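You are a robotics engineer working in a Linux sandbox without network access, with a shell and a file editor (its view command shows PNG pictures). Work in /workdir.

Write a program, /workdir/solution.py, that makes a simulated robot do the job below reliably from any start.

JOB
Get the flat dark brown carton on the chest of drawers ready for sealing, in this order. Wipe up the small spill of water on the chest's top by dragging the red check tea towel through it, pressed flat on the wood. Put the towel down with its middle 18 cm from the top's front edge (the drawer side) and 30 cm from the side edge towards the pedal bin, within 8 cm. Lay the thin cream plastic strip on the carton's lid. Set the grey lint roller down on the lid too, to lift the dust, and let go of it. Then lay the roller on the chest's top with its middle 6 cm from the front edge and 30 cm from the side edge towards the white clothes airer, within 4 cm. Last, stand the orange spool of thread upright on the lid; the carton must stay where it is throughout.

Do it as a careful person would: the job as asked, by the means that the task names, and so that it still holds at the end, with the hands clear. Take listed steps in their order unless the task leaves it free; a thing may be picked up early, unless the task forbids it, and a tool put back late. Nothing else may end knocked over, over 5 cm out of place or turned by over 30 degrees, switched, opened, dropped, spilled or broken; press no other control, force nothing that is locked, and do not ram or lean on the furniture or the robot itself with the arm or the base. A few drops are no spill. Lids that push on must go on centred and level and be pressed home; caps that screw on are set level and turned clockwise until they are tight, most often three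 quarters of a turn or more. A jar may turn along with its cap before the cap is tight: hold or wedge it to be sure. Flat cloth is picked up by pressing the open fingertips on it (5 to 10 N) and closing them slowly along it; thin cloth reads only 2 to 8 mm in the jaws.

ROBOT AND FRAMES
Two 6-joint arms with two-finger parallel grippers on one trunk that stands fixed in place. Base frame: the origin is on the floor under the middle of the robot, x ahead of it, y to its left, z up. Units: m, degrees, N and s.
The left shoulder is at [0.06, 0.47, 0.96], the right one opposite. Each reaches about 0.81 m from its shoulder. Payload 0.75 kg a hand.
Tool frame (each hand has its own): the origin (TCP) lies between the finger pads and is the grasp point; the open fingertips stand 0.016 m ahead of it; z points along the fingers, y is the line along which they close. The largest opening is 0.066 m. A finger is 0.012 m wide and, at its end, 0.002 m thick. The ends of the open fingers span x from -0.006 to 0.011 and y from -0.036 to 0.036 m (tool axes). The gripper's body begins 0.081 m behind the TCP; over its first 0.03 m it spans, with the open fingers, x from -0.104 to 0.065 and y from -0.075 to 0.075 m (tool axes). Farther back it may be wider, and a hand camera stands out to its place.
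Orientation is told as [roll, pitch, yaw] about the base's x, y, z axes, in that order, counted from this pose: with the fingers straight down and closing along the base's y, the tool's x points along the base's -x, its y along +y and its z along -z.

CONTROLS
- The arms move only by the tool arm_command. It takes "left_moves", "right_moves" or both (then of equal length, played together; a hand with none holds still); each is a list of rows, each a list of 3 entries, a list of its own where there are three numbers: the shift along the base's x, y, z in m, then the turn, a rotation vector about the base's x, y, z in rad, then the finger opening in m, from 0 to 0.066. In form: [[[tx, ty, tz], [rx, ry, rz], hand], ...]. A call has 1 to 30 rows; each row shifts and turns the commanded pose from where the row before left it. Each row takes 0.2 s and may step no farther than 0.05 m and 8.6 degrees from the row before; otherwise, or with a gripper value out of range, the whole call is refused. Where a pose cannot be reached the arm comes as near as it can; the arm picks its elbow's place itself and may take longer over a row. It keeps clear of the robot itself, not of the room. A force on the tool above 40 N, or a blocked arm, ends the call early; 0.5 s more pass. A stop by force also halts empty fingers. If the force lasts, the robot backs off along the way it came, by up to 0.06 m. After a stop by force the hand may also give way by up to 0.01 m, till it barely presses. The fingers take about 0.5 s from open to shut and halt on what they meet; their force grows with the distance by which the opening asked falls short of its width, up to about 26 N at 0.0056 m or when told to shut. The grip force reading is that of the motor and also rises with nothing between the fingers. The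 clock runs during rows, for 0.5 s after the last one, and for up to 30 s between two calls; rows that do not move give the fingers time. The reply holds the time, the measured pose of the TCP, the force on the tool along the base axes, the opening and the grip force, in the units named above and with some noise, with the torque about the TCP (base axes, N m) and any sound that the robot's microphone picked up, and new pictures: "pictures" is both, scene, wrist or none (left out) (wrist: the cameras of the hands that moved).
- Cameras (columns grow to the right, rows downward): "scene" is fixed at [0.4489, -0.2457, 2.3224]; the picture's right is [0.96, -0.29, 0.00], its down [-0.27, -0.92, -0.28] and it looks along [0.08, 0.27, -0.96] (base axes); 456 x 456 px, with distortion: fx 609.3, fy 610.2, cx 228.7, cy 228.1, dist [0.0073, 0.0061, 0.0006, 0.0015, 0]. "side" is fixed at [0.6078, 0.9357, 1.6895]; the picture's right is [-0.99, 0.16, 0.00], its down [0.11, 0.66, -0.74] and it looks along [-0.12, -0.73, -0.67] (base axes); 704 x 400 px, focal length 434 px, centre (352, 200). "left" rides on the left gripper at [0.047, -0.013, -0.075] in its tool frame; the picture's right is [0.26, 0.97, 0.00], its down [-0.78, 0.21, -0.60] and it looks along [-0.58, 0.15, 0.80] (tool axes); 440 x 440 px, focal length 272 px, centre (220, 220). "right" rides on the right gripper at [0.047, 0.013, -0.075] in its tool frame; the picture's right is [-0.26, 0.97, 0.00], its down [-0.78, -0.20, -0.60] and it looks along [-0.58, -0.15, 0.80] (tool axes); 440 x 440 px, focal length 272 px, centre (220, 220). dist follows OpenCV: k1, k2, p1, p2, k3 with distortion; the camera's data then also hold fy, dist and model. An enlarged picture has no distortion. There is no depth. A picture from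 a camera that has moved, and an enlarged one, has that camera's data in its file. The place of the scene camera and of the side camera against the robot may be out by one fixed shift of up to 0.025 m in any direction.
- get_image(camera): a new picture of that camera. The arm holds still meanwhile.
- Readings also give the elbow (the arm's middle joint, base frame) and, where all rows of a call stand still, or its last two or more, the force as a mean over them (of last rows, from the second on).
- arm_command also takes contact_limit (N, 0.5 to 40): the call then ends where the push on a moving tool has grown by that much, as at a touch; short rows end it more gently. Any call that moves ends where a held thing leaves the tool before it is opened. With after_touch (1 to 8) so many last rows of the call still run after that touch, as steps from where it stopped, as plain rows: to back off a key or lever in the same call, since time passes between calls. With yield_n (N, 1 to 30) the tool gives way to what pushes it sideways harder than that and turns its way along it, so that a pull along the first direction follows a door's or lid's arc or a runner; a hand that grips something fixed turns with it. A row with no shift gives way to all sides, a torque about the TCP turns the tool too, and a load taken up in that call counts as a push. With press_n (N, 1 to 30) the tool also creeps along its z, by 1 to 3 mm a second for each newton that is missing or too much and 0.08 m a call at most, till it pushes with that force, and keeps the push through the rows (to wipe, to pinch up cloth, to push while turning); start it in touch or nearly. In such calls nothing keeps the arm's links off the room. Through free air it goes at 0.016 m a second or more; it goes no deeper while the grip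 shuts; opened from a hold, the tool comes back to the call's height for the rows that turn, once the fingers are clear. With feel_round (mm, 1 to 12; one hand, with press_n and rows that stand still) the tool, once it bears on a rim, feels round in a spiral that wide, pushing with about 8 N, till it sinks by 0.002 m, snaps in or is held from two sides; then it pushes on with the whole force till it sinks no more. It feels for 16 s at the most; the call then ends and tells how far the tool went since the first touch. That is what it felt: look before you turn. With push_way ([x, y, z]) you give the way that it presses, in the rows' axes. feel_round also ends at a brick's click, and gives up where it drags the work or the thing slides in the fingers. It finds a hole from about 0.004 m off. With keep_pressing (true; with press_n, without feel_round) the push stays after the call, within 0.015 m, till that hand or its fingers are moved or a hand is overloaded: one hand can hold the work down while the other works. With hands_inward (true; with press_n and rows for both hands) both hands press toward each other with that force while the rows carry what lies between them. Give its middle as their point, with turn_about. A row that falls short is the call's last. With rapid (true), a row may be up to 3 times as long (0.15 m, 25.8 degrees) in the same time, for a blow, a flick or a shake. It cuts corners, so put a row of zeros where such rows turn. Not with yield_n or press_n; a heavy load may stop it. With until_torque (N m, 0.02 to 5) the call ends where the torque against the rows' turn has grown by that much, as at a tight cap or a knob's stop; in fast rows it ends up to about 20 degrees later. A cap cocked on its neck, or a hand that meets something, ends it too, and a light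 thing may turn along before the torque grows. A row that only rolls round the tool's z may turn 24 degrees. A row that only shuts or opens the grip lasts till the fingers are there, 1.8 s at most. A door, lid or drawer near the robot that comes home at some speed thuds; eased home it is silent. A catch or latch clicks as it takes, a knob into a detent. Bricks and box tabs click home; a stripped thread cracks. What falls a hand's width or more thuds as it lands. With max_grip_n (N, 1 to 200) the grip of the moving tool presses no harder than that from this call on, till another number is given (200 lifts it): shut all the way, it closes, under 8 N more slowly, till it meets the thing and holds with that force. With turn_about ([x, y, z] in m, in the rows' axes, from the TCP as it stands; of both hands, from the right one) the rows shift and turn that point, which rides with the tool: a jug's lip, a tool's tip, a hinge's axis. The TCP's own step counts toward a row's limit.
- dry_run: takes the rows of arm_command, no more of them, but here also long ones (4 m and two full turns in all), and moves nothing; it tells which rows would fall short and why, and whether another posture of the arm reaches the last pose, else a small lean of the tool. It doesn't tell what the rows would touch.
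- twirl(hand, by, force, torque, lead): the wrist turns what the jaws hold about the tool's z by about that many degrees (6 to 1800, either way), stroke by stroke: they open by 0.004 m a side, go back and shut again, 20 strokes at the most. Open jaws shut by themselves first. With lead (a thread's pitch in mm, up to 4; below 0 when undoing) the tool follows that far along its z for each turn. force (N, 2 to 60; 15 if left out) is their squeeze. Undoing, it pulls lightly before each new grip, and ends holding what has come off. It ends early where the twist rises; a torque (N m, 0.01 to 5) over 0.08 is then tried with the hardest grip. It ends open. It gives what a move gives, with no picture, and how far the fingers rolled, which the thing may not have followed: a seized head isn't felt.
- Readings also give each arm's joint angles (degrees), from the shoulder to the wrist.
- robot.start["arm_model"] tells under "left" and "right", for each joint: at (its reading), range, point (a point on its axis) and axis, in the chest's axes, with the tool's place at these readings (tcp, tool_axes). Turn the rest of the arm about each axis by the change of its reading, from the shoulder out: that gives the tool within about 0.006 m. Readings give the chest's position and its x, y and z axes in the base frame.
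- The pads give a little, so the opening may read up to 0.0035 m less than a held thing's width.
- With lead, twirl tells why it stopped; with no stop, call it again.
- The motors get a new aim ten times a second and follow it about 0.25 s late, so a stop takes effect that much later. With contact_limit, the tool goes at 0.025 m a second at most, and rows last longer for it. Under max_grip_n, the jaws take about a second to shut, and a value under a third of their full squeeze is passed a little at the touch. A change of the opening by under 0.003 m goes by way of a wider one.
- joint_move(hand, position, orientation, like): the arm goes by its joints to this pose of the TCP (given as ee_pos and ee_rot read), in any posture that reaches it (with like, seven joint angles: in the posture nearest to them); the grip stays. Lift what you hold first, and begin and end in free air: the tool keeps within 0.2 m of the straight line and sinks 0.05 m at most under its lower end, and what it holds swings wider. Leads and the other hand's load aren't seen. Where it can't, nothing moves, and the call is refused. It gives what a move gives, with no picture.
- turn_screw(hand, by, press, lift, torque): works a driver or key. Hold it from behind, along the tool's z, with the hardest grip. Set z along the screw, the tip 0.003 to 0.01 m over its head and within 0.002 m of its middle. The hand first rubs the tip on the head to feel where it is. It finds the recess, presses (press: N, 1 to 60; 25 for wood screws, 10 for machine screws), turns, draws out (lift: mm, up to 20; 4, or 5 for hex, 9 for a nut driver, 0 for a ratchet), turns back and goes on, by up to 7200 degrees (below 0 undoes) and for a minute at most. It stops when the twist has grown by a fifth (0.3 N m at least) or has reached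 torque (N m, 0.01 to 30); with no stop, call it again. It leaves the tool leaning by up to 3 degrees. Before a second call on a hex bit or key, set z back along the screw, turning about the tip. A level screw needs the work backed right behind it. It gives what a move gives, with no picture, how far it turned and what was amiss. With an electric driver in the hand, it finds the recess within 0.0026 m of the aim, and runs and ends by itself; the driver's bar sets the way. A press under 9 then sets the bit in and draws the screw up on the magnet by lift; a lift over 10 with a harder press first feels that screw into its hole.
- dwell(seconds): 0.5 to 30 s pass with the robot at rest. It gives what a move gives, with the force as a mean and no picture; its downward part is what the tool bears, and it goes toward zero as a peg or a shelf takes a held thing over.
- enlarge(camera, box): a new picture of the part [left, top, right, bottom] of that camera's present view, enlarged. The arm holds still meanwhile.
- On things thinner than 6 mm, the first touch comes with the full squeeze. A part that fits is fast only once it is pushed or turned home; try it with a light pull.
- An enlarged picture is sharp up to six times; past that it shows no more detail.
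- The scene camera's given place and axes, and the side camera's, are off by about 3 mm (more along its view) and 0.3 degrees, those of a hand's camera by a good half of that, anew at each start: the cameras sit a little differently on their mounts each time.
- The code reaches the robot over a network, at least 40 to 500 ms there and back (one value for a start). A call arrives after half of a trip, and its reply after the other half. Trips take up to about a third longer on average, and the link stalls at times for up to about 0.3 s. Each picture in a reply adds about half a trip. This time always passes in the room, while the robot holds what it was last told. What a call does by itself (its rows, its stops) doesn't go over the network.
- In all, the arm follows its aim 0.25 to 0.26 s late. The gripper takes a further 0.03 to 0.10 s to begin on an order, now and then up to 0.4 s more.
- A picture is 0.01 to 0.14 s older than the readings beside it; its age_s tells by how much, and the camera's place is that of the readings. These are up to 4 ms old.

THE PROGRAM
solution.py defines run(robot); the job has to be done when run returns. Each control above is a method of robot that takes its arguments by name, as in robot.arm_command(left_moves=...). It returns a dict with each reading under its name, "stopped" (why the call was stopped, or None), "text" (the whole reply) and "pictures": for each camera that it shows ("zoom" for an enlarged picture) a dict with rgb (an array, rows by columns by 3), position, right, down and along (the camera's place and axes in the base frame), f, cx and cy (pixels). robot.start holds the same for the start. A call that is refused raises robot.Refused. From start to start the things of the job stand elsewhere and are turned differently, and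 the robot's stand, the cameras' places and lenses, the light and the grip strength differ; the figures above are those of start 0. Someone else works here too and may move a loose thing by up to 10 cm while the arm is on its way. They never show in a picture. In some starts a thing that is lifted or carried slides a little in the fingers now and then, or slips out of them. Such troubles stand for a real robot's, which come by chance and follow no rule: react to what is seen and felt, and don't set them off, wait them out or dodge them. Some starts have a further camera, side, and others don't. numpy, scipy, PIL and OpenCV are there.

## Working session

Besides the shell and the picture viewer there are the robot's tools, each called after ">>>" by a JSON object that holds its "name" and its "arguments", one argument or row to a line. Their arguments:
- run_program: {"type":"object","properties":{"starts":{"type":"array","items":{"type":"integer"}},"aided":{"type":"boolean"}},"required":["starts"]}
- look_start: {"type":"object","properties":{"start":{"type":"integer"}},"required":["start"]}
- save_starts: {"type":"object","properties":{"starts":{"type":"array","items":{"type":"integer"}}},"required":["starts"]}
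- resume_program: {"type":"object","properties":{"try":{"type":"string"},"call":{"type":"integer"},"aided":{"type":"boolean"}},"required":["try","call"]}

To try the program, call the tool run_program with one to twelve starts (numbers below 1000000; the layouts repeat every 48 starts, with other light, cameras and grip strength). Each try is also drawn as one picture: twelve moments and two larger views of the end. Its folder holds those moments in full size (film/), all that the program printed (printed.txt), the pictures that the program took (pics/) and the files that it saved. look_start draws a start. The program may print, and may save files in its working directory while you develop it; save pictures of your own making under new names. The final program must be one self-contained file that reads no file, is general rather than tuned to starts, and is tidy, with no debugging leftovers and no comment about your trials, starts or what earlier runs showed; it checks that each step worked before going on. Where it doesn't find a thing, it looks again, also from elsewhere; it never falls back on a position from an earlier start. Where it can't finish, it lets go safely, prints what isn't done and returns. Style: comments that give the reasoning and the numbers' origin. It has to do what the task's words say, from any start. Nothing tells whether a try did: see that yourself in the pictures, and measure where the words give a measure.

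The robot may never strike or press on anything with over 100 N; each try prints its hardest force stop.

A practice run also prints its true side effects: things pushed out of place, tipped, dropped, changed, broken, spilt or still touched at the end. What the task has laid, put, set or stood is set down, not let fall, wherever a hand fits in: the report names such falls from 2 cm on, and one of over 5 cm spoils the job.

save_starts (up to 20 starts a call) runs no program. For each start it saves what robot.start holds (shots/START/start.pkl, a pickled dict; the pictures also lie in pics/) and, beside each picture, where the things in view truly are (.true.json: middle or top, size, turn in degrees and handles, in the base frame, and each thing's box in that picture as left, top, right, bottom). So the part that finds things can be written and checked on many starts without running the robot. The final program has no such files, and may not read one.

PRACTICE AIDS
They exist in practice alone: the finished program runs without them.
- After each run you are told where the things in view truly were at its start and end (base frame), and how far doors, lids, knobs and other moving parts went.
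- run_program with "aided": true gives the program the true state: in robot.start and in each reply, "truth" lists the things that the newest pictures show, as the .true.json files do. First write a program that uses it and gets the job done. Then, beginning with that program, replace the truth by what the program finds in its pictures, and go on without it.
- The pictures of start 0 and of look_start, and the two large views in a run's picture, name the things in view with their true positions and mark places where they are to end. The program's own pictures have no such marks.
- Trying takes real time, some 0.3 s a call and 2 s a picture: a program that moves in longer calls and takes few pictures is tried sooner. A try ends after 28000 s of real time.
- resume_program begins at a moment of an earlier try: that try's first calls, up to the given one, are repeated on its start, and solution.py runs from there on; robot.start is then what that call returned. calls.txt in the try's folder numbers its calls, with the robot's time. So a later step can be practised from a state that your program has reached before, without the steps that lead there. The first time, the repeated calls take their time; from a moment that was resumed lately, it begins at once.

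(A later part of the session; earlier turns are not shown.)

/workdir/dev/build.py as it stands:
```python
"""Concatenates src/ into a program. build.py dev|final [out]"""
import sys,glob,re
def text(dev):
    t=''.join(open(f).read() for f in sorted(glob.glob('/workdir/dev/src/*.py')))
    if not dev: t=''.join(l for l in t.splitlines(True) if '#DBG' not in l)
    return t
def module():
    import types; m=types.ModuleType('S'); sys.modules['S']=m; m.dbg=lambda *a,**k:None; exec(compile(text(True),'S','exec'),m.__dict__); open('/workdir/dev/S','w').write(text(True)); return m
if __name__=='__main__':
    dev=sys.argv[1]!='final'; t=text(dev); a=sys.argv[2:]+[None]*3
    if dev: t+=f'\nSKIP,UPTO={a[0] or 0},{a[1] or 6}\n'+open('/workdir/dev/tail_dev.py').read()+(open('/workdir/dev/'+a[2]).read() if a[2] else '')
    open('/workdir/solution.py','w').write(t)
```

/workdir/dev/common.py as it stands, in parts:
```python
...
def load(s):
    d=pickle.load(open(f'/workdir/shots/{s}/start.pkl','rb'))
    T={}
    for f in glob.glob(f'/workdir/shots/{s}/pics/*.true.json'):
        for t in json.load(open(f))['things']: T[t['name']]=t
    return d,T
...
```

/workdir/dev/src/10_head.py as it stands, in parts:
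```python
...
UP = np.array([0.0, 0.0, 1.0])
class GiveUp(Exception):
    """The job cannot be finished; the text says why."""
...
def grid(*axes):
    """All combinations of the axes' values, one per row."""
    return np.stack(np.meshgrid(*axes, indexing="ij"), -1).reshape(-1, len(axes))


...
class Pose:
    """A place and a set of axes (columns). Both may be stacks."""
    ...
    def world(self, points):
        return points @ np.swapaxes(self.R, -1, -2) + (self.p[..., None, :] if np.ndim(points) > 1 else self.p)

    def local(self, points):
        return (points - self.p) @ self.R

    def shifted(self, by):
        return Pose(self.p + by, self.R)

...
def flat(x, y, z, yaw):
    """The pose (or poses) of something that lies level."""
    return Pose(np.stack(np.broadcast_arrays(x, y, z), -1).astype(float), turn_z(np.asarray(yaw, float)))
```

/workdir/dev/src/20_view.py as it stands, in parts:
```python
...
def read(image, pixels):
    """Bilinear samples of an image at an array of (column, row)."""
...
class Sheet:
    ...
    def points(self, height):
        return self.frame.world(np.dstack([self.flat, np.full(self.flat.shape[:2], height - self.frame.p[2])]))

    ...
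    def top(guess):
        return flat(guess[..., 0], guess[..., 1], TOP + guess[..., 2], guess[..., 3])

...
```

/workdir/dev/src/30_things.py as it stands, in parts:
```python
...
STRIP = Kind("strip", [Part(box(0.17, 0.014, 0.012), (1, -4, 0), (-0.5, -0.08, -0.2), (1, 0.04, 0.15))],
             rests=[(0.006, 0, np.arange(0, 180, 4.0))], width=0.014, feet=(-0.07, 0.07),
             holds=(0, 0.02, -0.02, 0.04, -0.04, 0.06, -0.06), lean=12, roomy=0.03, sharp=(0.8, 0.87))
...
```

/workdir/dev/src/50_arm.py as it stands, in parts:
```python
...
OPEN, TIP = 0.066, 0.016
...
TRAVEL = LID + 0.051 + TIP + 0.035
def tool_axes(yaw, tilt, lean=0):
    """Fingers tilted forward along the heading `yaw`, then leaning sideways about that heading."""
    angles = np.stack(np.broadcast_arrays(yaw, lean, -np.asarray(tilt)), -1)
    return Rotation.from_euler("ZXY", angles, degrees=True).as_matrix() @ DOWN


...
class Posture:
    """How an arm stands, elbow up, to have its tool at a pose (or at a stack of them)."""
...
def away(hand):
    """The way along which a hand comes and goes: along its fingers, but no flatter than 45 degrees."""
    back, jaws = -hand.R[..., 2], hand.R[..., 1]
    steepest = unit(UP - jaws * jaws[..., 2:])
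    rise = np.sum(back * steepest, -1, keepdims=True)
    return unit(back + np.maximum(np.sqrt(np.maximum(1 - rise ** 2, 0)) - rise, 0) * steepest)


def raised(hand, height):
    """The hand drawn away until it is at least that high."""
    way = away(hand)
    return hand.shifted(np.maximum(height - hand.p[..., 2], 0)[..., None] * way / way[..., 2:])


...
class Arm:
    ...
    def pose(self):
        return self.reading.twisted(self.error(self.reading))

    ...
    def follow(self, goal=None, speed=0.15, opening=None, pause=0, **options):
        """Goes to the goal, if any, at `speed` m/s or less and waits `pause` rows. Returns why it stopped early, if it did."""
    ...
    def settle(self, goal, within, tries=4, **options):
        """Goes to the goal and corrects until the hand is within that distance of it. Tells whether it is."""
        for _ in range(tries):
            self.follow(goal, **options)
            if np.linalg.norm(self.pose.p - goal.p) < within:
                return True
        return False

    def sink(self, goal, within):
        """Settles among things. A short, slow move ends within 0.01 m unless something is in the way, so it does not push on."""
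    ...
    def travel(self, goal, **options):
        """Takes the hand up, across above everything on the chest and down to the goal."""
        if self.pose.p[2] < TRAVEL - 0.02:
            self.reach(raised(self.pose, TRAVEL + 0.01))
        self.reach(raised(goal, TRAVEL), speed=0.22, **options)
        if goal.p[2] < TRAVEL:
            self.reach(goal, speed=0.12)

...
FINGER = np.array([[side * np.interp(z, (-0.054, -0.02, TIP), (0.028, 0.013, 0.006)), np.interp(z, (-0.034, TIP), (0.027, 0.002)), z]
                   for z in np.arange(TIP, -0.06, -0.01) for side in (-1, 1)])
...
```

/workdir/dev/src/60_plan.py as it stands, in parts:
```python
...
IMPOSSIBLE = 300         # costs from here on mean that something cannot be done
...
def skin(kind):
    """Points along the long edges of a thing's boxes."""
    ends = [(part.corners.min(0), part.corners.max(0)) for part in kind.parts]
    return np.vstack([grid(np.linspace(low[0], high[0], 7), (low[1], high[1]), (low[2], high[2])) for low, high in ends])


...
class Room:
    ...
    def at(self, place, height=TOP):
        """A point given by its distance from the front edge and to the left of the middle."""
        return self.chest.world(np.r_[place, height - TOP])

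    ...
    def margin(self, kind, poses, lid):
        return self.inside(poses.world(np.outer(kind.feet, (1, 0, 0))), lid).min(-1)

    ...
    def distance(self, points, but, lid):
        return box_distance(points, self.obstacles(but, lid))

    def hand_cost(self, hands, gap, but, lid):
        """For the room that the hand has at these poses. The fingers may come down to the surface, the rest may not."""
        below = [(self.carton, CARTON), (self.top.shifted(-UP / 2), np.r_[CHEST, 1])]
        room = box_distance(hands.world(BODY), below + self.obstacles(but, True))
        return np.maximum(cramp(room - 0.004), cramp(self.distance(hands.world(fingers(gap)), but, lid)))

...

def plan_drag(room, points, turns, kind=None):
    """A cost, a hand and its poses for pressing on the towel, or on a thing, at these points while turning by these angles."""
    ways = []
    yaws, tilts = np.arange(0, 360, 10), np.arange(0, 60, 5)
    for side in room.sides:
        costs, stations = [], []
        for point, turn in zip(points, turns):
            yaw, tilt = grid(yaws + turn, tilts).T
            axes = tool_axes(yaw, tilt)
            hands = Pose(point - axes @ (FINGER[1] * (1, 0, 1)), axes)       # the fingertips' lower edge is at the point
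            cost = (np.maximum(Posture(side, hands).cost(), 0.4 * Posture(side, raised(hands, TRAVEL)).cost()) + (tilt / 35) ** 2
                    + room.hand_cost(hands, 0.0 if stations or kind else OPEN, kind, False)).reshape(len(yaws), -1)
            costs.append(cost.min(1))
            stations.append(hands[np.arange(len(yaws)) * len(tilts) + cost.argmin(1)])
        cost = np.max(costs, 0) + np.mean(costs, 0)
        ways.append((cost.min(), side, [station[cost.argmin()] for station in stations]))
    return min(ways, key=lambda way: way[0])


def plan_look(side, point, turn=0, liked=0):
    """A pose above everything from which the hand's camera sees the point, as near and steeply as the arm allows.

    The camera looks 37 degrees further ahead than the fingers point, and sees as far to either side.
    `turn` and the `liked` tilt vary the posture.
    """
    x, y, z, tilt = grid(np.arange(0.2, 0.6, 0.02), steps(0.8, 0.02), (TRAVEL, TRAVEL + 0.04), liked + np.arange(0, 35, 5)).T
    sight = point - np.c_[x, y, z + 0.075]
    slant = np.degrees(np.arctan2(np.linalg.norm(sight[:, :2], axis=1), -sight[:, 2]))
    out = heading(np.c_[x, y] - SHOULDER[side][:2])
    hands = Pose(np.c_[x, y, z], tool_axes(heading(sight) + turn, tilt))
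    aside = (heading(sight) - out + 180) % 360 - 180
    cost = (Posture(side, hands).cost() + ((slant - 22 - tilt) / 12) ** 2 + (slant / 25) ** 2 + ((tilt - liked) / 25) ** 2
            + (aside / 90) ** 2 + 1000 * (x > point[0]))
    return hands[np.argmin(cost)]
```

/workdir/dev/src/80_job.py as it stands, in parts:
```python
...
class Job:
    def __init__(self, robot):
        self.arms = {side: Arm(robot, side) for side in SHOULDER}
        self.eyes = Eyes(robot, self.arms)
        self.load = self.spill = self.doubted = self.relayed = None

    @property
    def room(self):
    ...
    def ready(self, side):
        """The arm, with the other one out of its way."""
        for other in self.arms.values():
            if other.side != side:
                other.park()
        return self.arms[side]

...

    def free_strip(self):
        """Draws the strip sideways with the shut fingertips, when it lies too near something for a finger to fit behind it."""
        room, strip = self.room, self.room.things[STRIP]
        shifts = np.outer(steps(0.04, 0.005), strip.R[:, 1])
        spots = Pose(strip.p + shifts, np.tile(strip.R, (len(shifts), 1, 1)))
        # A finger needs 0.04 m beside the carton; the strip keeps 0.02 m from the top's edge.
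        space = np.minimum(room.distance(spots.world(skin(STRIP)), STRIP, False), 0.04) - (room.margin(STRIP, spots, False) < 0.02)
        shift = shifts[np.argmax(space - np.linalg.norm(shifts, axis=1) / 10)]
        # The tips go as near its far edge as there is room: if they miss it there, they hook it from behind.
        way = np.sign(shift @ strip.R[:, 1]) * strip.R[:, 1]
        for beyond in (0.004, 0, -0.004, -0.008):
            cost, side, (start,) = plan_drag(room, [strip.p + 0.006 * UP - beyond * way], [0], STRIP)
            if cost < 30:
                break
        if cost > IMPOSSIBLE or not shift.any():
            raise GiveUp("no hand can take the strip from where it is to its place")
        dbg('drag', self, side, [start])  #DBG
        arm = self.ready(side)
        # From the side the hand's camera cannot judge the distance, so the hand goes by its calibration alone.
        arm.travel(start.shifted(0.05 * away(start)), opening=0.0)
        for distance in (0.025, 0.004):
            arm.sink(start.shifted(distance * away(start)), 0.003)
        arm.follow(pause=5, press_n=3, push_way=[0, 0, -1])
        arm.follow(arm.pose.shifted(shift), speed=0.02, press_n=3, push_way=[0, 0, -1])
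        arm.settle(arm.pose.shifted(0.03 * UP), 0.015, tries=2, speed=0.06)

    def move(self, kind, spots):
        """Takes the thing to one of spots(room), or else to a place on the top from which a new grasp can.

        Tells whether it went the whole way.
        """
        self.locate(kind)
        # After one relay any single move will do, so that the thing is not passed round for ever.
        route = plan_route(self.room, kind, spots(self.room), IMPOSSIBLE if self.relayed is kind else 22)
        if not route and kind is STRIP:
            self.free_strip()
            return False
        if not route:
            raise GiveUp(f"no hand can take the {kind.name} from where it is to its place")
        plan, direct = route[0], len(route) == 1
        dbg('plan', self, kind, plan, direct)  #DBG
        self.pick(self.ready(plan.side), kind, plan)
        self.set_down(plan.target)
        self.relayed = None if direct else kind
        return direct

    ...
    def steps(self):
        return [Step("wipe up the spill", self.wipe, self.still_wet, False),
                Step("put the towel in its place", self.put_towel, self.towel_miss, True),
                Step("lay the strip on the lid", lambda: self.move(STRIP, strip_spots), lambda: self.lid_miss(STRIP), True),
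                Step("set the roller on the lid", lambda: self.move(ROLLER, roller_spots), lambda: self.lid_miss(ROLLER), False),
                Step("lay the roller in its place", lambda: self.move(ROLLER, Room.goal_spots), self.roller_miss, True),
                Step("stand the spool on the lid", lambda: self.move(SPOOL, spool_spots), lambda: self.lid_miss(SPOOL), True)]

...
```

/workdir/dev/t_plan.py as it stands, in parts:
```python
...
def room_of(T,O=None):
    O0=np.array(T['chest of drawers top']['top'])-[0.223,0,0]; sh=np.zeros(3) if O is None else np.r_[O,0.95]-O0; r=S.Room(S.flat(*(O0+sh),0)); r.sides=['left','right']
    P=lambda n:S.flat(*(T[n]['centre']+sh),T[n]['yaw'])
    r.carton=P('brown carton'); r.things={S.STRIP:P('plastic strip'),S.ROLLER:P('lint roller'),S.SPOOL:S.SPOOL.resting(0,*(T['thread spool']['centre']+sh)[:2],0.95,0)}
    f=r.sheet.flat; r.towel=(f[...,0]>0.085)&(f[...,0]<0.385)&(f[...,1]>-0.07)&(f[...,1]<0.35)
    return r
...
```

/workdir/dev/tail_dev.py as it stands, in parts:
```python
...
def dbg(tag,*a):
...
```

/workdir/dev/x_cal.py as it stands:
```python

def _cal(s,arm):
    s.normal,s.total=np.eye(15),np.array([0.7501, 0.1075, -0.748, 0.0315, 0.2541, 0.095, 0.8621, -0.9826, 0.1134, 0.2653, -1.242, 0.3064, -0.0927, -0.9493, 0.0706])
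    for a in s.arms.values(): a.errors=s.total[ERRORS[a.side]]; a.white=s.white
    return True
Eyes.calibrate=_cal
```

```bash
cd /workdir/dev; python - <<'E'
p='src/80_job.py'; t=open(p).read()
a=t.index("        # The tips go as near its far edge"); b=t.index("        dbg('drag', self, side, [start])")
t=t[:a]+"""        way = np.sign(shift @ strip.R[:, 1]) * strip.R[:, 1]
        for short in (0, 0.004, 0.008, 0.012):
            cost, side, (start,) = plan_drag(room, [strip.p + 0.006 * UP + short * way], [0], STRIP)
            if cost < 30:
                break
        if cost > IMPOSSIBLE or not shift.any():
            raise GiveUp("no hand can take the strip from where it is to its place")
        # The tips use up their clearance: on the near edge they would slip off, beyond the far one they hook it.
        start = start.shifted(-0.004 * way)
"""+t[b:]
open(p,'w').write(t)
E
python build.py dev 2 3 x_cal.py
```

```text
(no output)
```

>>> {"name": "resume_program", "arguments": {
  "try": "019_start20",
  "call": 105,
  "aided": true
}}

```text
start 20: the program ran to its end; ended at 741 s after 218 calls; force stops 0; side effects: none; picture: runs/025_start20/film.png
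truly, at the start (base frame, m): red check tea towel middle [0.582, 0.352, 0.951]; chest of drawers top top [0.523, 0.25, 0.95], turned -90.0 degrees; plastic strip middle [0.325, 0.01, 0.956], turned 90.0 degrees; brown carton middle [0.55, -0.01, 0.987], turned 180.0 degrees; lint roller middle [0.357, 0.446, 0.976], turned -89.0 degrees; thread spool middle [0.318, -0.117, 0.971], turned -119.0 degrees; top chest drawer middle [0.456, 0.25, 0.81], slid to 0.0 (shut 0.0, open 0.343)
truly, at the end (base frame, m): red check tea towel middle [0.516, 0.359, 0.955]; chest of drawers top top [0.523, 0.25, 0.95], turned -90.0 degrees; plastic strip middle [0.368, 0.02, 0.956], turned 90.0 degrees; brown carton middle [0.555, -0.012, 0.987], turned -180.0 degrees; lint roller middle [0.357, 0.446, 0.976], turned -90.0 degrees; thread spool middle [0.318, -0.117, 0.971], turned -119.0 degrees
truly, parts that move: top chest drawer slides from 0 (shut) to 343 (open) mm: 0 at the start, 0 to 0 on the way, 0 at the end; second chest drawer slides from 0 (shut) to 343 (open) mm: 0 at the start, 0 to 0 on the way, 0 at the end
Stopped: 7 attempts to lay the strip on the lid did not work. Not done: lay the strip on the lid.
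```

```bash
cd /workdir/dev; cat ../runs/025_start20/log.txt | tail -n +24 | grep -v " find " | sed -e 's/survey towel.*carton/sv carton/' | cut -c1-130 | head -60
```

```text
 24 224.2     mv r 5 [-27 -402 178] e[-6 -9 1] 1.1d F [-10, -13, -10] g 0.0659 r0.519    
 25 224.2 drag right [52 -234]y0t55r0.52
 26 257.1     mv r 10 [-95 -230 174] e[3 5 -3] 1.0d F [1, -26, -10] g 0.0002 r0.567    
 27 259.2     mv r 7 [15 -236 67] e[-2 -2 5] 0.8d F [0, 4, 5] g 0.0002 r0.525    
 28 260.6     mv r 3 [35 -233 43] e[1 0 -1] 0.6d F [1, 5, 6] g 0.0002 r0.523    
 29 261.7     mv r 2 [48 -233 33] e[-1 1 4] 0.6d F [-2, 2, 8] g 0.0002 r0.522    
 30 262.6     mv r 1 [48 -232 33] e[-1 1 4] 0.7d F [-6, -4, 8] g 0.0002 r0.522    
 31 263.5     mv r 1 [48 -232 33] e[-1 1 4] 0.6d F [-9, -17, 8] g 0.0002 r0.522    
 32 265.2     mv r 5 [48 -232 33]  F [-8, -12, 9] g 0.0002 r0.523 3   
 33 268.1     mv r 9 [33 -239 25] e[19 -6 -7] 1.7d F [13, 19, 9] g 0.0002 r0.515 3   
 34 269.4     mv r 3 [19 -239 27] e[-14 0 -28] 3.0d F [0, -4, -8] g 0.0002 r0.519    
 35 270.7     mv r 3 [29 -236 53] e[-3 3 -3] 0.8d F [-2, -3, -8] g 0.0002 r0.526    
 36 272.8     mv r 7 [-101 -233 209] e[4 -0 22] 2.3d F [2, -27, -12] g 0.0002 r0.581    
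 37 276.3     mv r 14 [-200 -437 204] e[0 7 4] 1.4d F [0, 13, 9] g 0.0658 r0.490    
 45 276.3 sv carton err[-2 -1 0] 0deg tilt0 [253 -262 37]y-180.0 t0 | strip [65 -233 6]y90.0 t0 | roller [57 196 26]y-90.0 t0 | sp
 45 276.3 again lay the strip on the lid
 52 276.3 sv carton err[-2 -1 0] 0deg tilt0 [253 -262 37]y-180.0 t0 | strip [65 -233 6]y90.0 t0 | roller [57 196 26]y-90.0 t0 | sp
 53 298.5     mv r 5 [-24 -401 178] e[-4 -8 1] 0.9d F [-9, -14, -10] g 0.0658 r0.523    
 55 302.9     mv r 5 [-194 -437 197] e[7 6 -3] 1.3d F [3, 13, 8] g 0.0658 r0.484    
 56 304.9     mv l 6 [-5 -32 171] e[-2 1 -6] 1.1d F [-9, 10, -10] g 0.0661 r0.500    
 58 308.6     mv l 6 [-197 -68 198] e[5 -5 -2] 0.6d F [1, -13, 9] g 0.0661 r0.482    
 59 311.1     mv r 8 [93 -419 177] e[-6 -7 0] 0.9d F [-13, -11, -10] g 0.0658 r0.522    
 60 311.1 drag right [55 -228]y40t45r0.47
 61 343.2     mv r 6 [-55 -320 171] e[5 5 -6] 1.1d F [4, 14, 8] g 0.0001 r0.445    
 62 345.4     mv r 7 [22 -257 65] e[-6 -6 2] 0.6d F [-6, -14, -3] g 0.0001 r0.449    
 63 346.7     mv r 3 [44 -239 46] e[2 -0 1] 0.3d F [-8, -16, -2] g 0.0001 r0.464    
 64 347.8     mv r 2 [51 -229 31] e[-1 1 1] 0.2d F [-9, -16, -1] g 0.0001 r0.472    
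 65 349.5     mv r 5 [53 -224 31]  F [0, 3, 8] g 0.0001 r0.471 3   
 66 352.2     mv r 10 [30 -229 24] e[17 -4 -7] 1.1d F [15, 13, 8] g 0.0001 r0.458 3   
 67 353.5     mv r 3 [14 -229 27] e[-16 0 -28] 3.1d F [0, -5, -9] g 0.0001 r0.463    
 68 354.8     mv r 3 [29 -227 51] e[-1 2 -3] 0.6d F [-3, -1, -8] g 0.0001 r0.470    
 69 356.9     mv r 7 [-73 -308 197] e[3 5 10] 1.1d F [1, -1, -10] g 0.0001 r0.460    
 70 359.4     mv r 9 [-200 -442 209] e[0 2 9] 1.6d F [1, 1, -6] g 0.0659 r0.490    
 78 359.4 sv carton err[2 0 0] 0deg tilt0 [254 -262 37]y-180.0 t0 | strip [67 -229 6]y90.0 t0 | roller [57 196 26]y-90.0 t0 | spoo
 78 359.4 again lay the strip on the lid
 85 359.4 sv carton err[-2 0 0] 0deg tilt0 [254 -262 37]y-180.0 t0 | strip [67 -229 6]y90.0 t0 | roller [57 196 26]y-90.0 t0 | spo
 86 379.1     mv r 5 [-26 -400 182] e[-5 -8 5] 1.1d F [-10, -13, -11] g 0.0659 r0.523    
 87 379.1 drag left [54 -229]y0t55r0.48
 88 411.0     mv r 5 [-193 -435 200] e[8 9 -0] 1.3d F [3, 14, 10] g 0.0659 r0.487    
 89 414.4     mv l 13 [-100 -224 177] e[-3 6 0] 1.7d F [1, 19, -9] g 0.0001 r0.523    
 90 416.5     mv l 7 [15 -231 69] e[-3 -2 7] 0.9d F [0, -4, 6] g 0.0001 r0.488    
 91 417.8     mv l 3 [37 -229 43] e[1 0 -1] 0.5d F [0, -4, 6] g 0.0001 r0.483    
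 92 418.9     mv l 2 [52 -229 29] e[1 0 -0] 0.4d F [0, -4, 6] g 0.0001 r0.482    
 93 420.6     mv l 5 [52 -229 21]  F [-1, -4, 10] g 0.0001 r0.479 3   
 94 423.5     mv l 11 [28 -226 17] e[16 3 -4] 1.7d F [12, -15, 9] g 0.0001 r0.470 3   
 95 424.8     mv l 3 [15 -226 18] e[-14 -0 -29] 3.5d F [0, 4, -9] g 0.0001 r0.473    
 96 426.1     mv l 3 [24 -229 45] e[-4 -3 -1] 0.4d F [-1, 3, -8] g 0.0001 r0.480    
 97 428.2     mv l 7 [-114 -239 195] e[4 -8 8] 1.1d F [2, 5, -10] g 0.0001 r0.543    
 98 431.8     mv l 14 [-204 -63 213] e[-2 0 13] 2.7d F [1, -14, 10] g 0.0656 r0.492    
106 431.8 sv carton err[-2 -1 0] 0deg tilt0 [254 -262 37]y-180.0 t0 | strip [67 -229 6]y90.0 t0 | roller [57 196 26]y-90.0 t0 | sp
106 431.8 again lay the strip on the lid
113 431.8 sv carton err[-2 -1 0] 0deg tilt0 [254 -262 37]y-180.0 t0 | strip [67 -229 6]y90.0 t0 | roller [57 196 26]y-90.0 t0 | sp
114 453.1     mv r 5 [-31 -401 179] e[-11 -8 2] 1.2d F [-8, -13, -11] g 0.0659 r0.521    
115 453.1 drag left [54 -230]y0t55r0.49
116 485.1     mv r 5 [-191 -436 197] e[10 7 -3] 1.2d F [2, 13, 9] g 0.0659 r0.484    
117 488.4     mv l 13 [-95 -222 176] e[1 9 -1] 1.4d F [3, 20, -10] g 0.0002 r0.520    
118 490.6     mv l 7 [16 -232 67] e[-3 -1 5] 0.8d F [-1, -4, 6] g 0.0002 r0.488    
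119 491.9     mv l 3 [38 -231 44] e[1 -1 0] 0.3d F [-1, -6, 6] g 0.0002 r0.485    
120 493.0     mv l 2 [52 -231 29] e[1 -1 0] 0.3d F [0, -5, 7] g 0.0002 r0.484    
121 494.7     mv l 5 [53 -231 22]  F [0, -5, 11] g 0.0002 r0.482 3   
```

```bash
cd /workdir/dev; python - <<'E'
p='src/60_plan.py'; t=open(p).read()
a=t.index("def plan_drag("); b=t.index("def plan_look(")
t=t[:a]+'''def plan_drag(room, points, turns):
    """A cost, a hand and its poses for pressing on the towel at these points while turning by these angles."""
    ways = []
    yaws, tilts = np.arange(0, 360, 10), np.arange(0, 60, 5)
    for side in room.sides:
        costs, stations = [], []
        for point, turn in zip(points, turns):
            yaw, tilt = grid(yaws + turn, tilts).T
            hands = tips_at(point, tool_axes(yaw, tilt))
            cost = touching_cost(room, side, hands, 0.0 if stations else OPEN) + (tilt / 35) ** 2
            cost = cost.reshape(len(yaws), -1)
            costs.append(cost.min(1))
            stations.append(hands[np.arange(len(yaws)) * len(tilts) + cost.argmin(1)])
        cost = np.max(costs, 0) + np.mean(costs, 0)
        ways.append((cost.min(), side, [station[cost.argmin()] for station in stations]))
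    return min(ways, key=lambda way: way[0])


def plan_hook(room, way):
    """A cost, a hand and its pose for putting the shut fingertips, edge on, behind the strip as seen from `way`."""
    strip = room.things[STRIP]
    yaw, tilt, lean, behind = grid(strip.yaw + np.array([0, 180]), steps(50, 10), steps(45, 5), (-0.002, 0.002, 0.006, 0.01)).T
    hands = tips_at(strip.p - np.outer(behind, way), tool_axes(yaw, tilt, lean))
    cost = (tilt / 35) ** 2 + (lean / 35) ** 2 - 2000 * behind
    costs = {side: cost + touching_cost(room, side, hands, 0.0, STRIP) for side in room.sides}
    side = min(costs, key=lambda side: costs[side].min())
    return costs[side].min(), side, hands[costs[side].argmin()]


'''+t[b:]
t=t.replace('''def plan_drag(room, points, turns):''','''def tips_at(points, axes):
    """Hands with the lower edge of their fingertips at the points."""
    return Pose(points - axes @ (FINGER[1] * (1, 0, 1)), axes)


def touching_cost(room, side, hands, gap, but=None):
    """For the posture and the room of hands that come down to the top."""
    posture = np.maximum(Posture(side, hands).cost(), 0.4 * Posture(side, raised(hands, TRAVEL)).cost())
    return posture + room.hand_cost(hands, gap, but, False)


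def plan_drag(room, points, turns):''')
open(p,'w').write(t)
p='src/80_job.py'; t=open(p).read()
a=t.index("    def free_strip("); b=t.index("    def move(")
t=t[:a]+'''    def free_strip(self):
        """Hooks the strip out with the shut fingertips, when it lies too near something for an open finger to fit."""
        room, strip = self.room, self.room.things[STRIP]
        shifts = np.outer(steps(0.04, 0.005), strip.R[:, 1])
        spots = Pose(strip.p + shifts, np.tile(strip.R, (len(shifts), 1, 1)))
        # A finger needs 0.04 m beside the carton; the strip keeps 0.02 m from the top's edge.
        space = np.minimum(room.distance(spots.world(skin(STRIP)), STRIP, False), 0.04)
        space -= room.margin(STRIP, spots, False) < 0.02
        shift = shifts[np.argmax(space - np.linalg.norm(shifts, axis=1) / 10)]
        way = np.sign(shift @ strip.R[:, 1]) * strip.R[:, 1]
        cost, side, start = plan_hook(room, way)
        if cost > IMPOSSIBLE or not shift.any():
            raise GiveUp("no hand can take the strip from where it is to its place")
        # Tips that land on the strip only slide off it, so they use up their clearance, and more at each attempt.
        self.hooks += 1
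        start = start.shifted(-0.003 * self.hooks * way)
        dbg('drag', self, side, [start])  #DBG
        arm = self.ready(side)
        arm.travel(start.shifted(0.05 * away(start)), opening=0.0)
        arm.sink(start.shifted(0.025 * away(start)), 0.003)
        arm.follow(start.shifted(0.006 * UP), speed=0.03)
        arm.follow(pause=5, press_n=3, push_way=[0, 0, -1])
        arm.follow(arm.pose.shifted(shift), speed=0.02, press_n=1, push_way=[0, 0, -1])
        arm.settle(arm.pose.shifted(0.03 * UP), 0.015, tries=2, speed=0.06)

'''+t[b:]
t=t.replace("        self.load = self.spill = self.doubted = self.relayed = None\n","        self.load = self.spill = self.doubted = self.relayed = None\n        self.hooks = 0\n")
open(p,'w').write(t)
E
cat > t_dbg.py <<'E'
from t_plan import *
def put(r,k,u,v,z,yaw): r.things[k]=S.flat(*r.at((u/1000,v/1000),0.95+z/1000),yaw)
for s in(20,17,3,6,12,35,0,1):
  d,T=load(s); r=room_of(T); f=r.chest.local(r.carton.p)[0]-0.18; o=[]
  for gap in(-3,0,6,11,18):
    put(r,S.STRIP,f*1000-7-gap,-253,6,90)
    c,side,h=S.plan_hook(r,np.array([-1,0,0.]));  tip=h.world(np.array([0,0,0.016]))
    o.append((gap,round(c),side[0],round(np.degrees(np.arccos(-h.R[2,2]))),round(np.degrees(np.arcsin(h.R[2,1]))),round((tip-r.things[S.STRIP].p)[0]*1000)))
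  print(s,o)
E
python t_dbg.py
```

```text
20 [(-3, 21, 'r', 31, -30, -3), (0, 11, 'r', 31, -30, -3), (6, 0, 'r', 31, -30, 1), (11, -10, 'r', 31, -30, 9), (18, -18, 'r', 31, -30, 9)]
17 [(-3, 21, 'r', 31, -30, -3), (0, 11, 'r', 31, -30, -3), (6, 0, 'r', 31, -30, 1), (11, -10, 'r', 31, -30, 9), (18, -18, 'r', 31, -30, 9)]
3 [(-3, 21, 'r', 30, 30, -2), (0, 11, 'r', 30, 30, -2), (6, 0, 'r', 30, 30, 2), (11, -9, 'r', 30, 30, 10), (18, -18, 'r', 30, 30, 10)]
6 [(-3, 21, 'r', 36, -35, -3), (0, 11, 'r', 31, -30, -3), (6, 0, 'r', 31, -30, 1), (11, -10, 'r', 36, -35, 9), (18, -18, 'r', 31, -30, 9)]
12 [(-3, 21, 'r', 30, -30, -2), (0, 11, 'r', 30, -30, -2), (6, 0, 'r', 30, -30, 2), (11, -10, 'r', 30, -30, 10), (18, -18, 'r', 30, -30, 10)]
35 [(-3, 23, 'r', 36, -35, -3), (0, 13, 'r', 31, -30, -3), (6, 1, 'r', 31, -30, 1), (11, -8, 'r', 31, -30, 5), (18, -17, 'r', 31, -30, 9)]
0 [(-3, 21, 'r', 31, -30, -3), (0, 11, 'r', 31, -30, -3), (6, 0, 'r', 31, -30, 1), (11, -10, 'r', 31, -30, 9), (18, -18, 'r', 31, -30, 9)]
1 [(-3, 21, 'r', 30, -30, -2), (0, 11, 'r', 30, -30, -2), (6, 0, 'r', 30, -30, 2), (11, -10, 'r', 30, -30, 10), (18, -18, 'r', 30, -30, 10)]
```

```bash
cd /workdir/dev; sed -i 's/start.shifted(-0.003 \* self.hooks \* way)/start.shifted(-0.004 * self.hooks * way)/' src/80_job.py; python build.py dev 2 3 x_cal.py
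```

```text
(no output)
```

>>> {"name": "resume_program", "arguments": {
  "try": "019_start20",
  "call": 105,
  "aided": true
}}

```text
start 20: the program ran to its end; ended at 461 s after 125 calls; force stops 0; side effects: none; picture: runs/026_start20/film.png
truly, at the start (base frame, m): red check tea towel middle [0.582, 0.352, 0.951]; chest of drawers top top [0.523, 0.25, 0.95], turned -90.0 degrees; plastic strip middle [0.325, 0.01, 0.956], turned 90.0 degrees; brown carton middle [0.55, -0.01, 0.987], turned 180.0 degrees; lint roller middle [0.357, 0.446, 0.976], turned -89.0 degrees; thread spool middle [0.318, -0.117, 0.971], turned -119.0 degrees; top chest drawer middle [0.456, 0.25, 0.81], slid to 0.0 (shut 0.0, open 0.343)
truly, at the end (base frame, m): red check tea towel middle [0.516, 0.359, 0.955]; chest of drawers top top [0.523, 0.25, 0.95], turned -90.0 degrees; plastic strip middle [0.548, 0.004, 1.032], turned 135.0 degrees; brown carton middle [0.552, -0.013, 0.987], turned -179.0 degrees; lint roller middle [0.357, 0.446, 0.976], turned -90.0 degrees; thread spool middle [0.318, -0.117, 0.971], turned -119.0 degrees
truly, parts that move: top chest drawer slides from 0 (shut) to 343 (open) mm: 0 at the start, 0 to 0 on the way, 0 at the end; second chest drawer slides from 0 (shut) to 343 (open) mm: 0 at the start, 0 to 0 on the way, 0 at the end
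Looking again: the strip is not where it was.
All done.
```

```bash
cd /workdir/dev; cat ../runs/026_start20/log.txt | tail -n +24 | grep -v " find " | sed -e 's/survey towel.*carton/sv carton/' | cut -c1-130 | head -60
```

```text
 24 224.4     mv r 5 [-27 -402 178] e[-6 -9 1] 1.1d F [-10, -13, -10] g 0.0659 r0.519    
 25 224.4 drag left [59 -237]y-88t31r0.50
 26 256.3     mv r 5 [-194 -435 199] e[7 8 -1] 1.1d F [2, 13, 10] g 0.0659 r0.487    
 27 258.3     mv l 6 [-33 -204 167] e[-1 4 -10] 1.7d F [-6, 17, -10] g 0.0 r0.525    
 28 260.2     mv l 6 [34 -235 69] e[-0 -6 6] 1.0d F [1, -5, 8] g 0.0 r0.506    
 29 261.5     mv l 3 [49 -231 42] e[2 2 1] 0.5d F [1, -5, 7] g 0.0 r0.499    
 30 263.0     mv l 4 [56 -235 28] e[-3 2 2] 0.3d F [-11, 18, 4] g 0.0 r0.501    
 31 264.7     mv l 5 [59 -238 28]  F [-2, -1, 14] g 0.0 r0.500 3   
 32 267.2     mv l 9 [33 -237 16] e[9 2 -12] 1.8d F [12, -19, 6] g 0.0 r0.491 1   
 33 268.5     mv l 3 [25 -235 29] e[-7 2 -17] 2.4d F [0, 3, -9] g 0.0 r0.500    
 34 269.6     mv l 2 [28 -238 45] e[-4 -1 -1] 0.4d F [0, 0, -8] g 0.0 r0.503    
 35 271.6     mv l 6 [-50 -222 193] e[4 -7 6] 0.9d F [0, 2, -10] g 0.0 r0.546    
 36 273.6     mv l 6 [-201 -63 219] e[1 0 19] 2.3d F [2, -14, 10] g 0.0654 r0.493    
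 44 273.6 sv carton err[-5 -0 0] -1deg tilt0 [252 -263 37]y-179.0 t0 | strip [55 -237 7]y90.0 t90 | roller [57 196 26]y-90.0 t0 | 
 44 273.6 again lay the strip on the lid
 51 273.6 sv carton err[-5 -0 0] -1deg tilt0 [252 -263 37]y-179.0 t0 | strip [55 -237 7]y90.0 t90 | roller [57 196 26]y-90.0 t0 | 
 52 294.5     mv r 5 [-29 -402 176] e[-8 -9 -1] 1.2d F [-9, -13, -10] g 0.0659 r0.519    
 53 294.5 drag left [59 -239]y-88t31r0.50
 54 326.5     mv r 5 [-192 -433 200] e[9 10 -0] 1.0d F [3, 13, 8] g 0.0659 r0.488    
 55 328.4     mv l 6 [-37 -203 176] e[-5 8 -1] 1.4d F [-5, 17, -10] g 0.0 r0.526    
 56 330.4     mv l 6 [36 -234 68] e[2 -3 5] 0.9d F [0, -2, 5] g 0.0 r0.506    
 57 331.7     mv l 3 [47 -236 42] e[0 -0 0] 0.3d F [0, -5, 6] g 0.0 r0.503    
 58 333.2     mv l 4 [57 -237 30] e[-2 2 3] 0.6d F [-8, 11, 5] g 0.0 r0.503    
 59 334.9     mv l 5 [60 -239 29]  F [0, -4, 14] g 0.0 r0.502 3   
 60 337.4     mv l 9 [33 -239 29] e[8 1 0] 0.8d F [10, -16, 9] g 0.0 r0.495 1   
 61 338.7     mv l 3 [26 -237 40] e[-7 2 -19] 2.6d F [-2, 7, -8] g 0.0 r0.504    
 62 339.8     mv l 2 [31 -240 53] e[-3 -0 -6] 1.2d F [-1, 1, -8] g 0.0 r0.508    
 63 341.7     mv l 6 [-43 -225 191] e[5 -7 4] 0.9d F [1, 2, -10] g 0.0 r0.548    
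 64 343.6     mv l 6 [-205 -63 221] e[-2 0 21] 2.6d F [3, -13, 10] g 0.066 r0.494    
 68 343.6 sv carton err[-1 -0 0] -1deg tilt0 [252 -263 37]y-179.0 t0 | strip [31 -237 7]y91.0 t90 | roller [57 196 26]y-90.0 t0 | 
 68 343.6 again lay the strip on the lid
 68 343.6 plan strip left  c9 g34 x73 t45 l4 r0.38/0.52 >[252 -247 81] y135
 69 366.4     mv l 9 [20 1 174] e[4 5 -3] 1.3d F [13, -5, 7] g 0.066 r0.404    
 70 368.3     mv l 6 [20 -95 91] e[-4 4 9] 1.1d F [3, -1, 8] g 0.066 r0.371    
 71 368.3   hover strip 90 0.95  moved [7 -7 2] err[6 -6 1] -0deg tilt90
 72 370.4     mv l 4 [28 -117 66] e[-2 0 -8] 0.6d F [-11, 10, -3] g 0.0338 r0.378   IN[-45 -3 126]t90y91 
 73 371.7     mv l 3 [33 -137 53] e[-0 1 -0] 0.4d F [-10, 10, -2] g 0.0338 r0.384   IN[-39 -6 103]t90y91 
 74 371.7   hover strip 45 0.91  moved [0 -1 1] err[6 -6 2] -0deg tilt90
 75 373.4     mv l 3 [34 -157 35] e[-0 0 0] 0.3d F [-9, 11, 0] g 0.0338 r0.387   IN[-36 -6 76]t90y91 
 76 373.4   hover strip 18 0.83  moved [0 0 0] err[6 -6 2] -0deg tilt90
 76 373.4 HITCH the strip is not where it was
 77 376.2     mv l 8 [25 -12 180] e[5 -7 -7] 1.3d F [0, -1, -10] g 0.0338 r0.412    
 78 378.7     mv l 9 [-203 -58 209] e[-0 5 9] 2.0d F [-2, 12, -14] g 0.066 r0.483    
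 82 378.7 sv carton err[-1 -0 0] -1deg tilt0 [252 -263 37]y-179.0 t0 | strip [31 -237 7]y91.0 t90 | roller [57 196 26]y-90.0 t0 | 
 82 378.7 again lay the strip on the lid
 82 378.7 plan strip left  c9 g34 x73 t45 l4 r0.38/0.52 >[252 -247 81] y135
 83 403.4     mv l 9 [19 -10 174] e[3 -6 -3] 1.1d F [13, -7, 7] g 0.066 r0.405    
 84 405.3     mv l 6 [21 -93 91] e[-3 5 8] 1.3d F [2, -1, 7] g 0.066 r0.370    
 85 405.3   hover strip 90 0.95  moved [7 -6 2] err[6 -4 1] -0deg tilt90
 86 407.1     mv l 3 [27 -114 67] e[-4 1 -7] 0.8d F [-10, 10, -3] g 0.0335 r0.376   IN[-46 -1 129]t90y91 
 87 408.5     mv l 3 [32 -135 53] e[-0 1 -0] 0.3d F [-10, 10, -2] g 0.0335 r0.382   IN[-40 -5 104]t90y91 
 88 408.5   hover strip 45 0.90 (+0.07@22) moved [0 0 0] err[6 -4 1] -0deg tilt90
 89 410.2     mv l 3 [34 -155 33] e[-0 0 -0] 0.3d F [-10, 11, -1] g 0.0335 r0.387   IN[-40 -6 76]t90y91 
 90 410.2   hover strip 18 0.84  moved [0 0 0] err[6 -4 1] -0deg tilt90
 91 411.8     mv l 2 [36 -168 21] e[1 0 0] 0.4d F [-10, 11, 0] g 0.0335 r0.389   IN[-38 -7 59]t90y91 
 91 411.8   at off(tool) [0 1 -0] [31 -237 7]y91.0 t90
 92 414.4     mv l 5 [38 -170 23]  F [-8, 6, 0] g 0.0111 r0.391   IN[-35 -4 59]t92y90 
 93 415.3     mv l 1 [38 -170 23]  F [-7, 6, -1] g 0.0111 r0.391   IN[-35 -4 59]t92y90 
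 93 415.3   closed 0.0111 [35 -237 7]y90.0 t92
 94 416.6     mv l 3 [35 -168 37] e[-0 -0 -19] 2.1d F [-2, 1, -10] g 0.0111 r0.403   IN[-36 -4 58]t91y90 
```

```bash
cd /workdir/dev; cp -r src bak/src_e; python build.py dev
```

```text
(no output)
```

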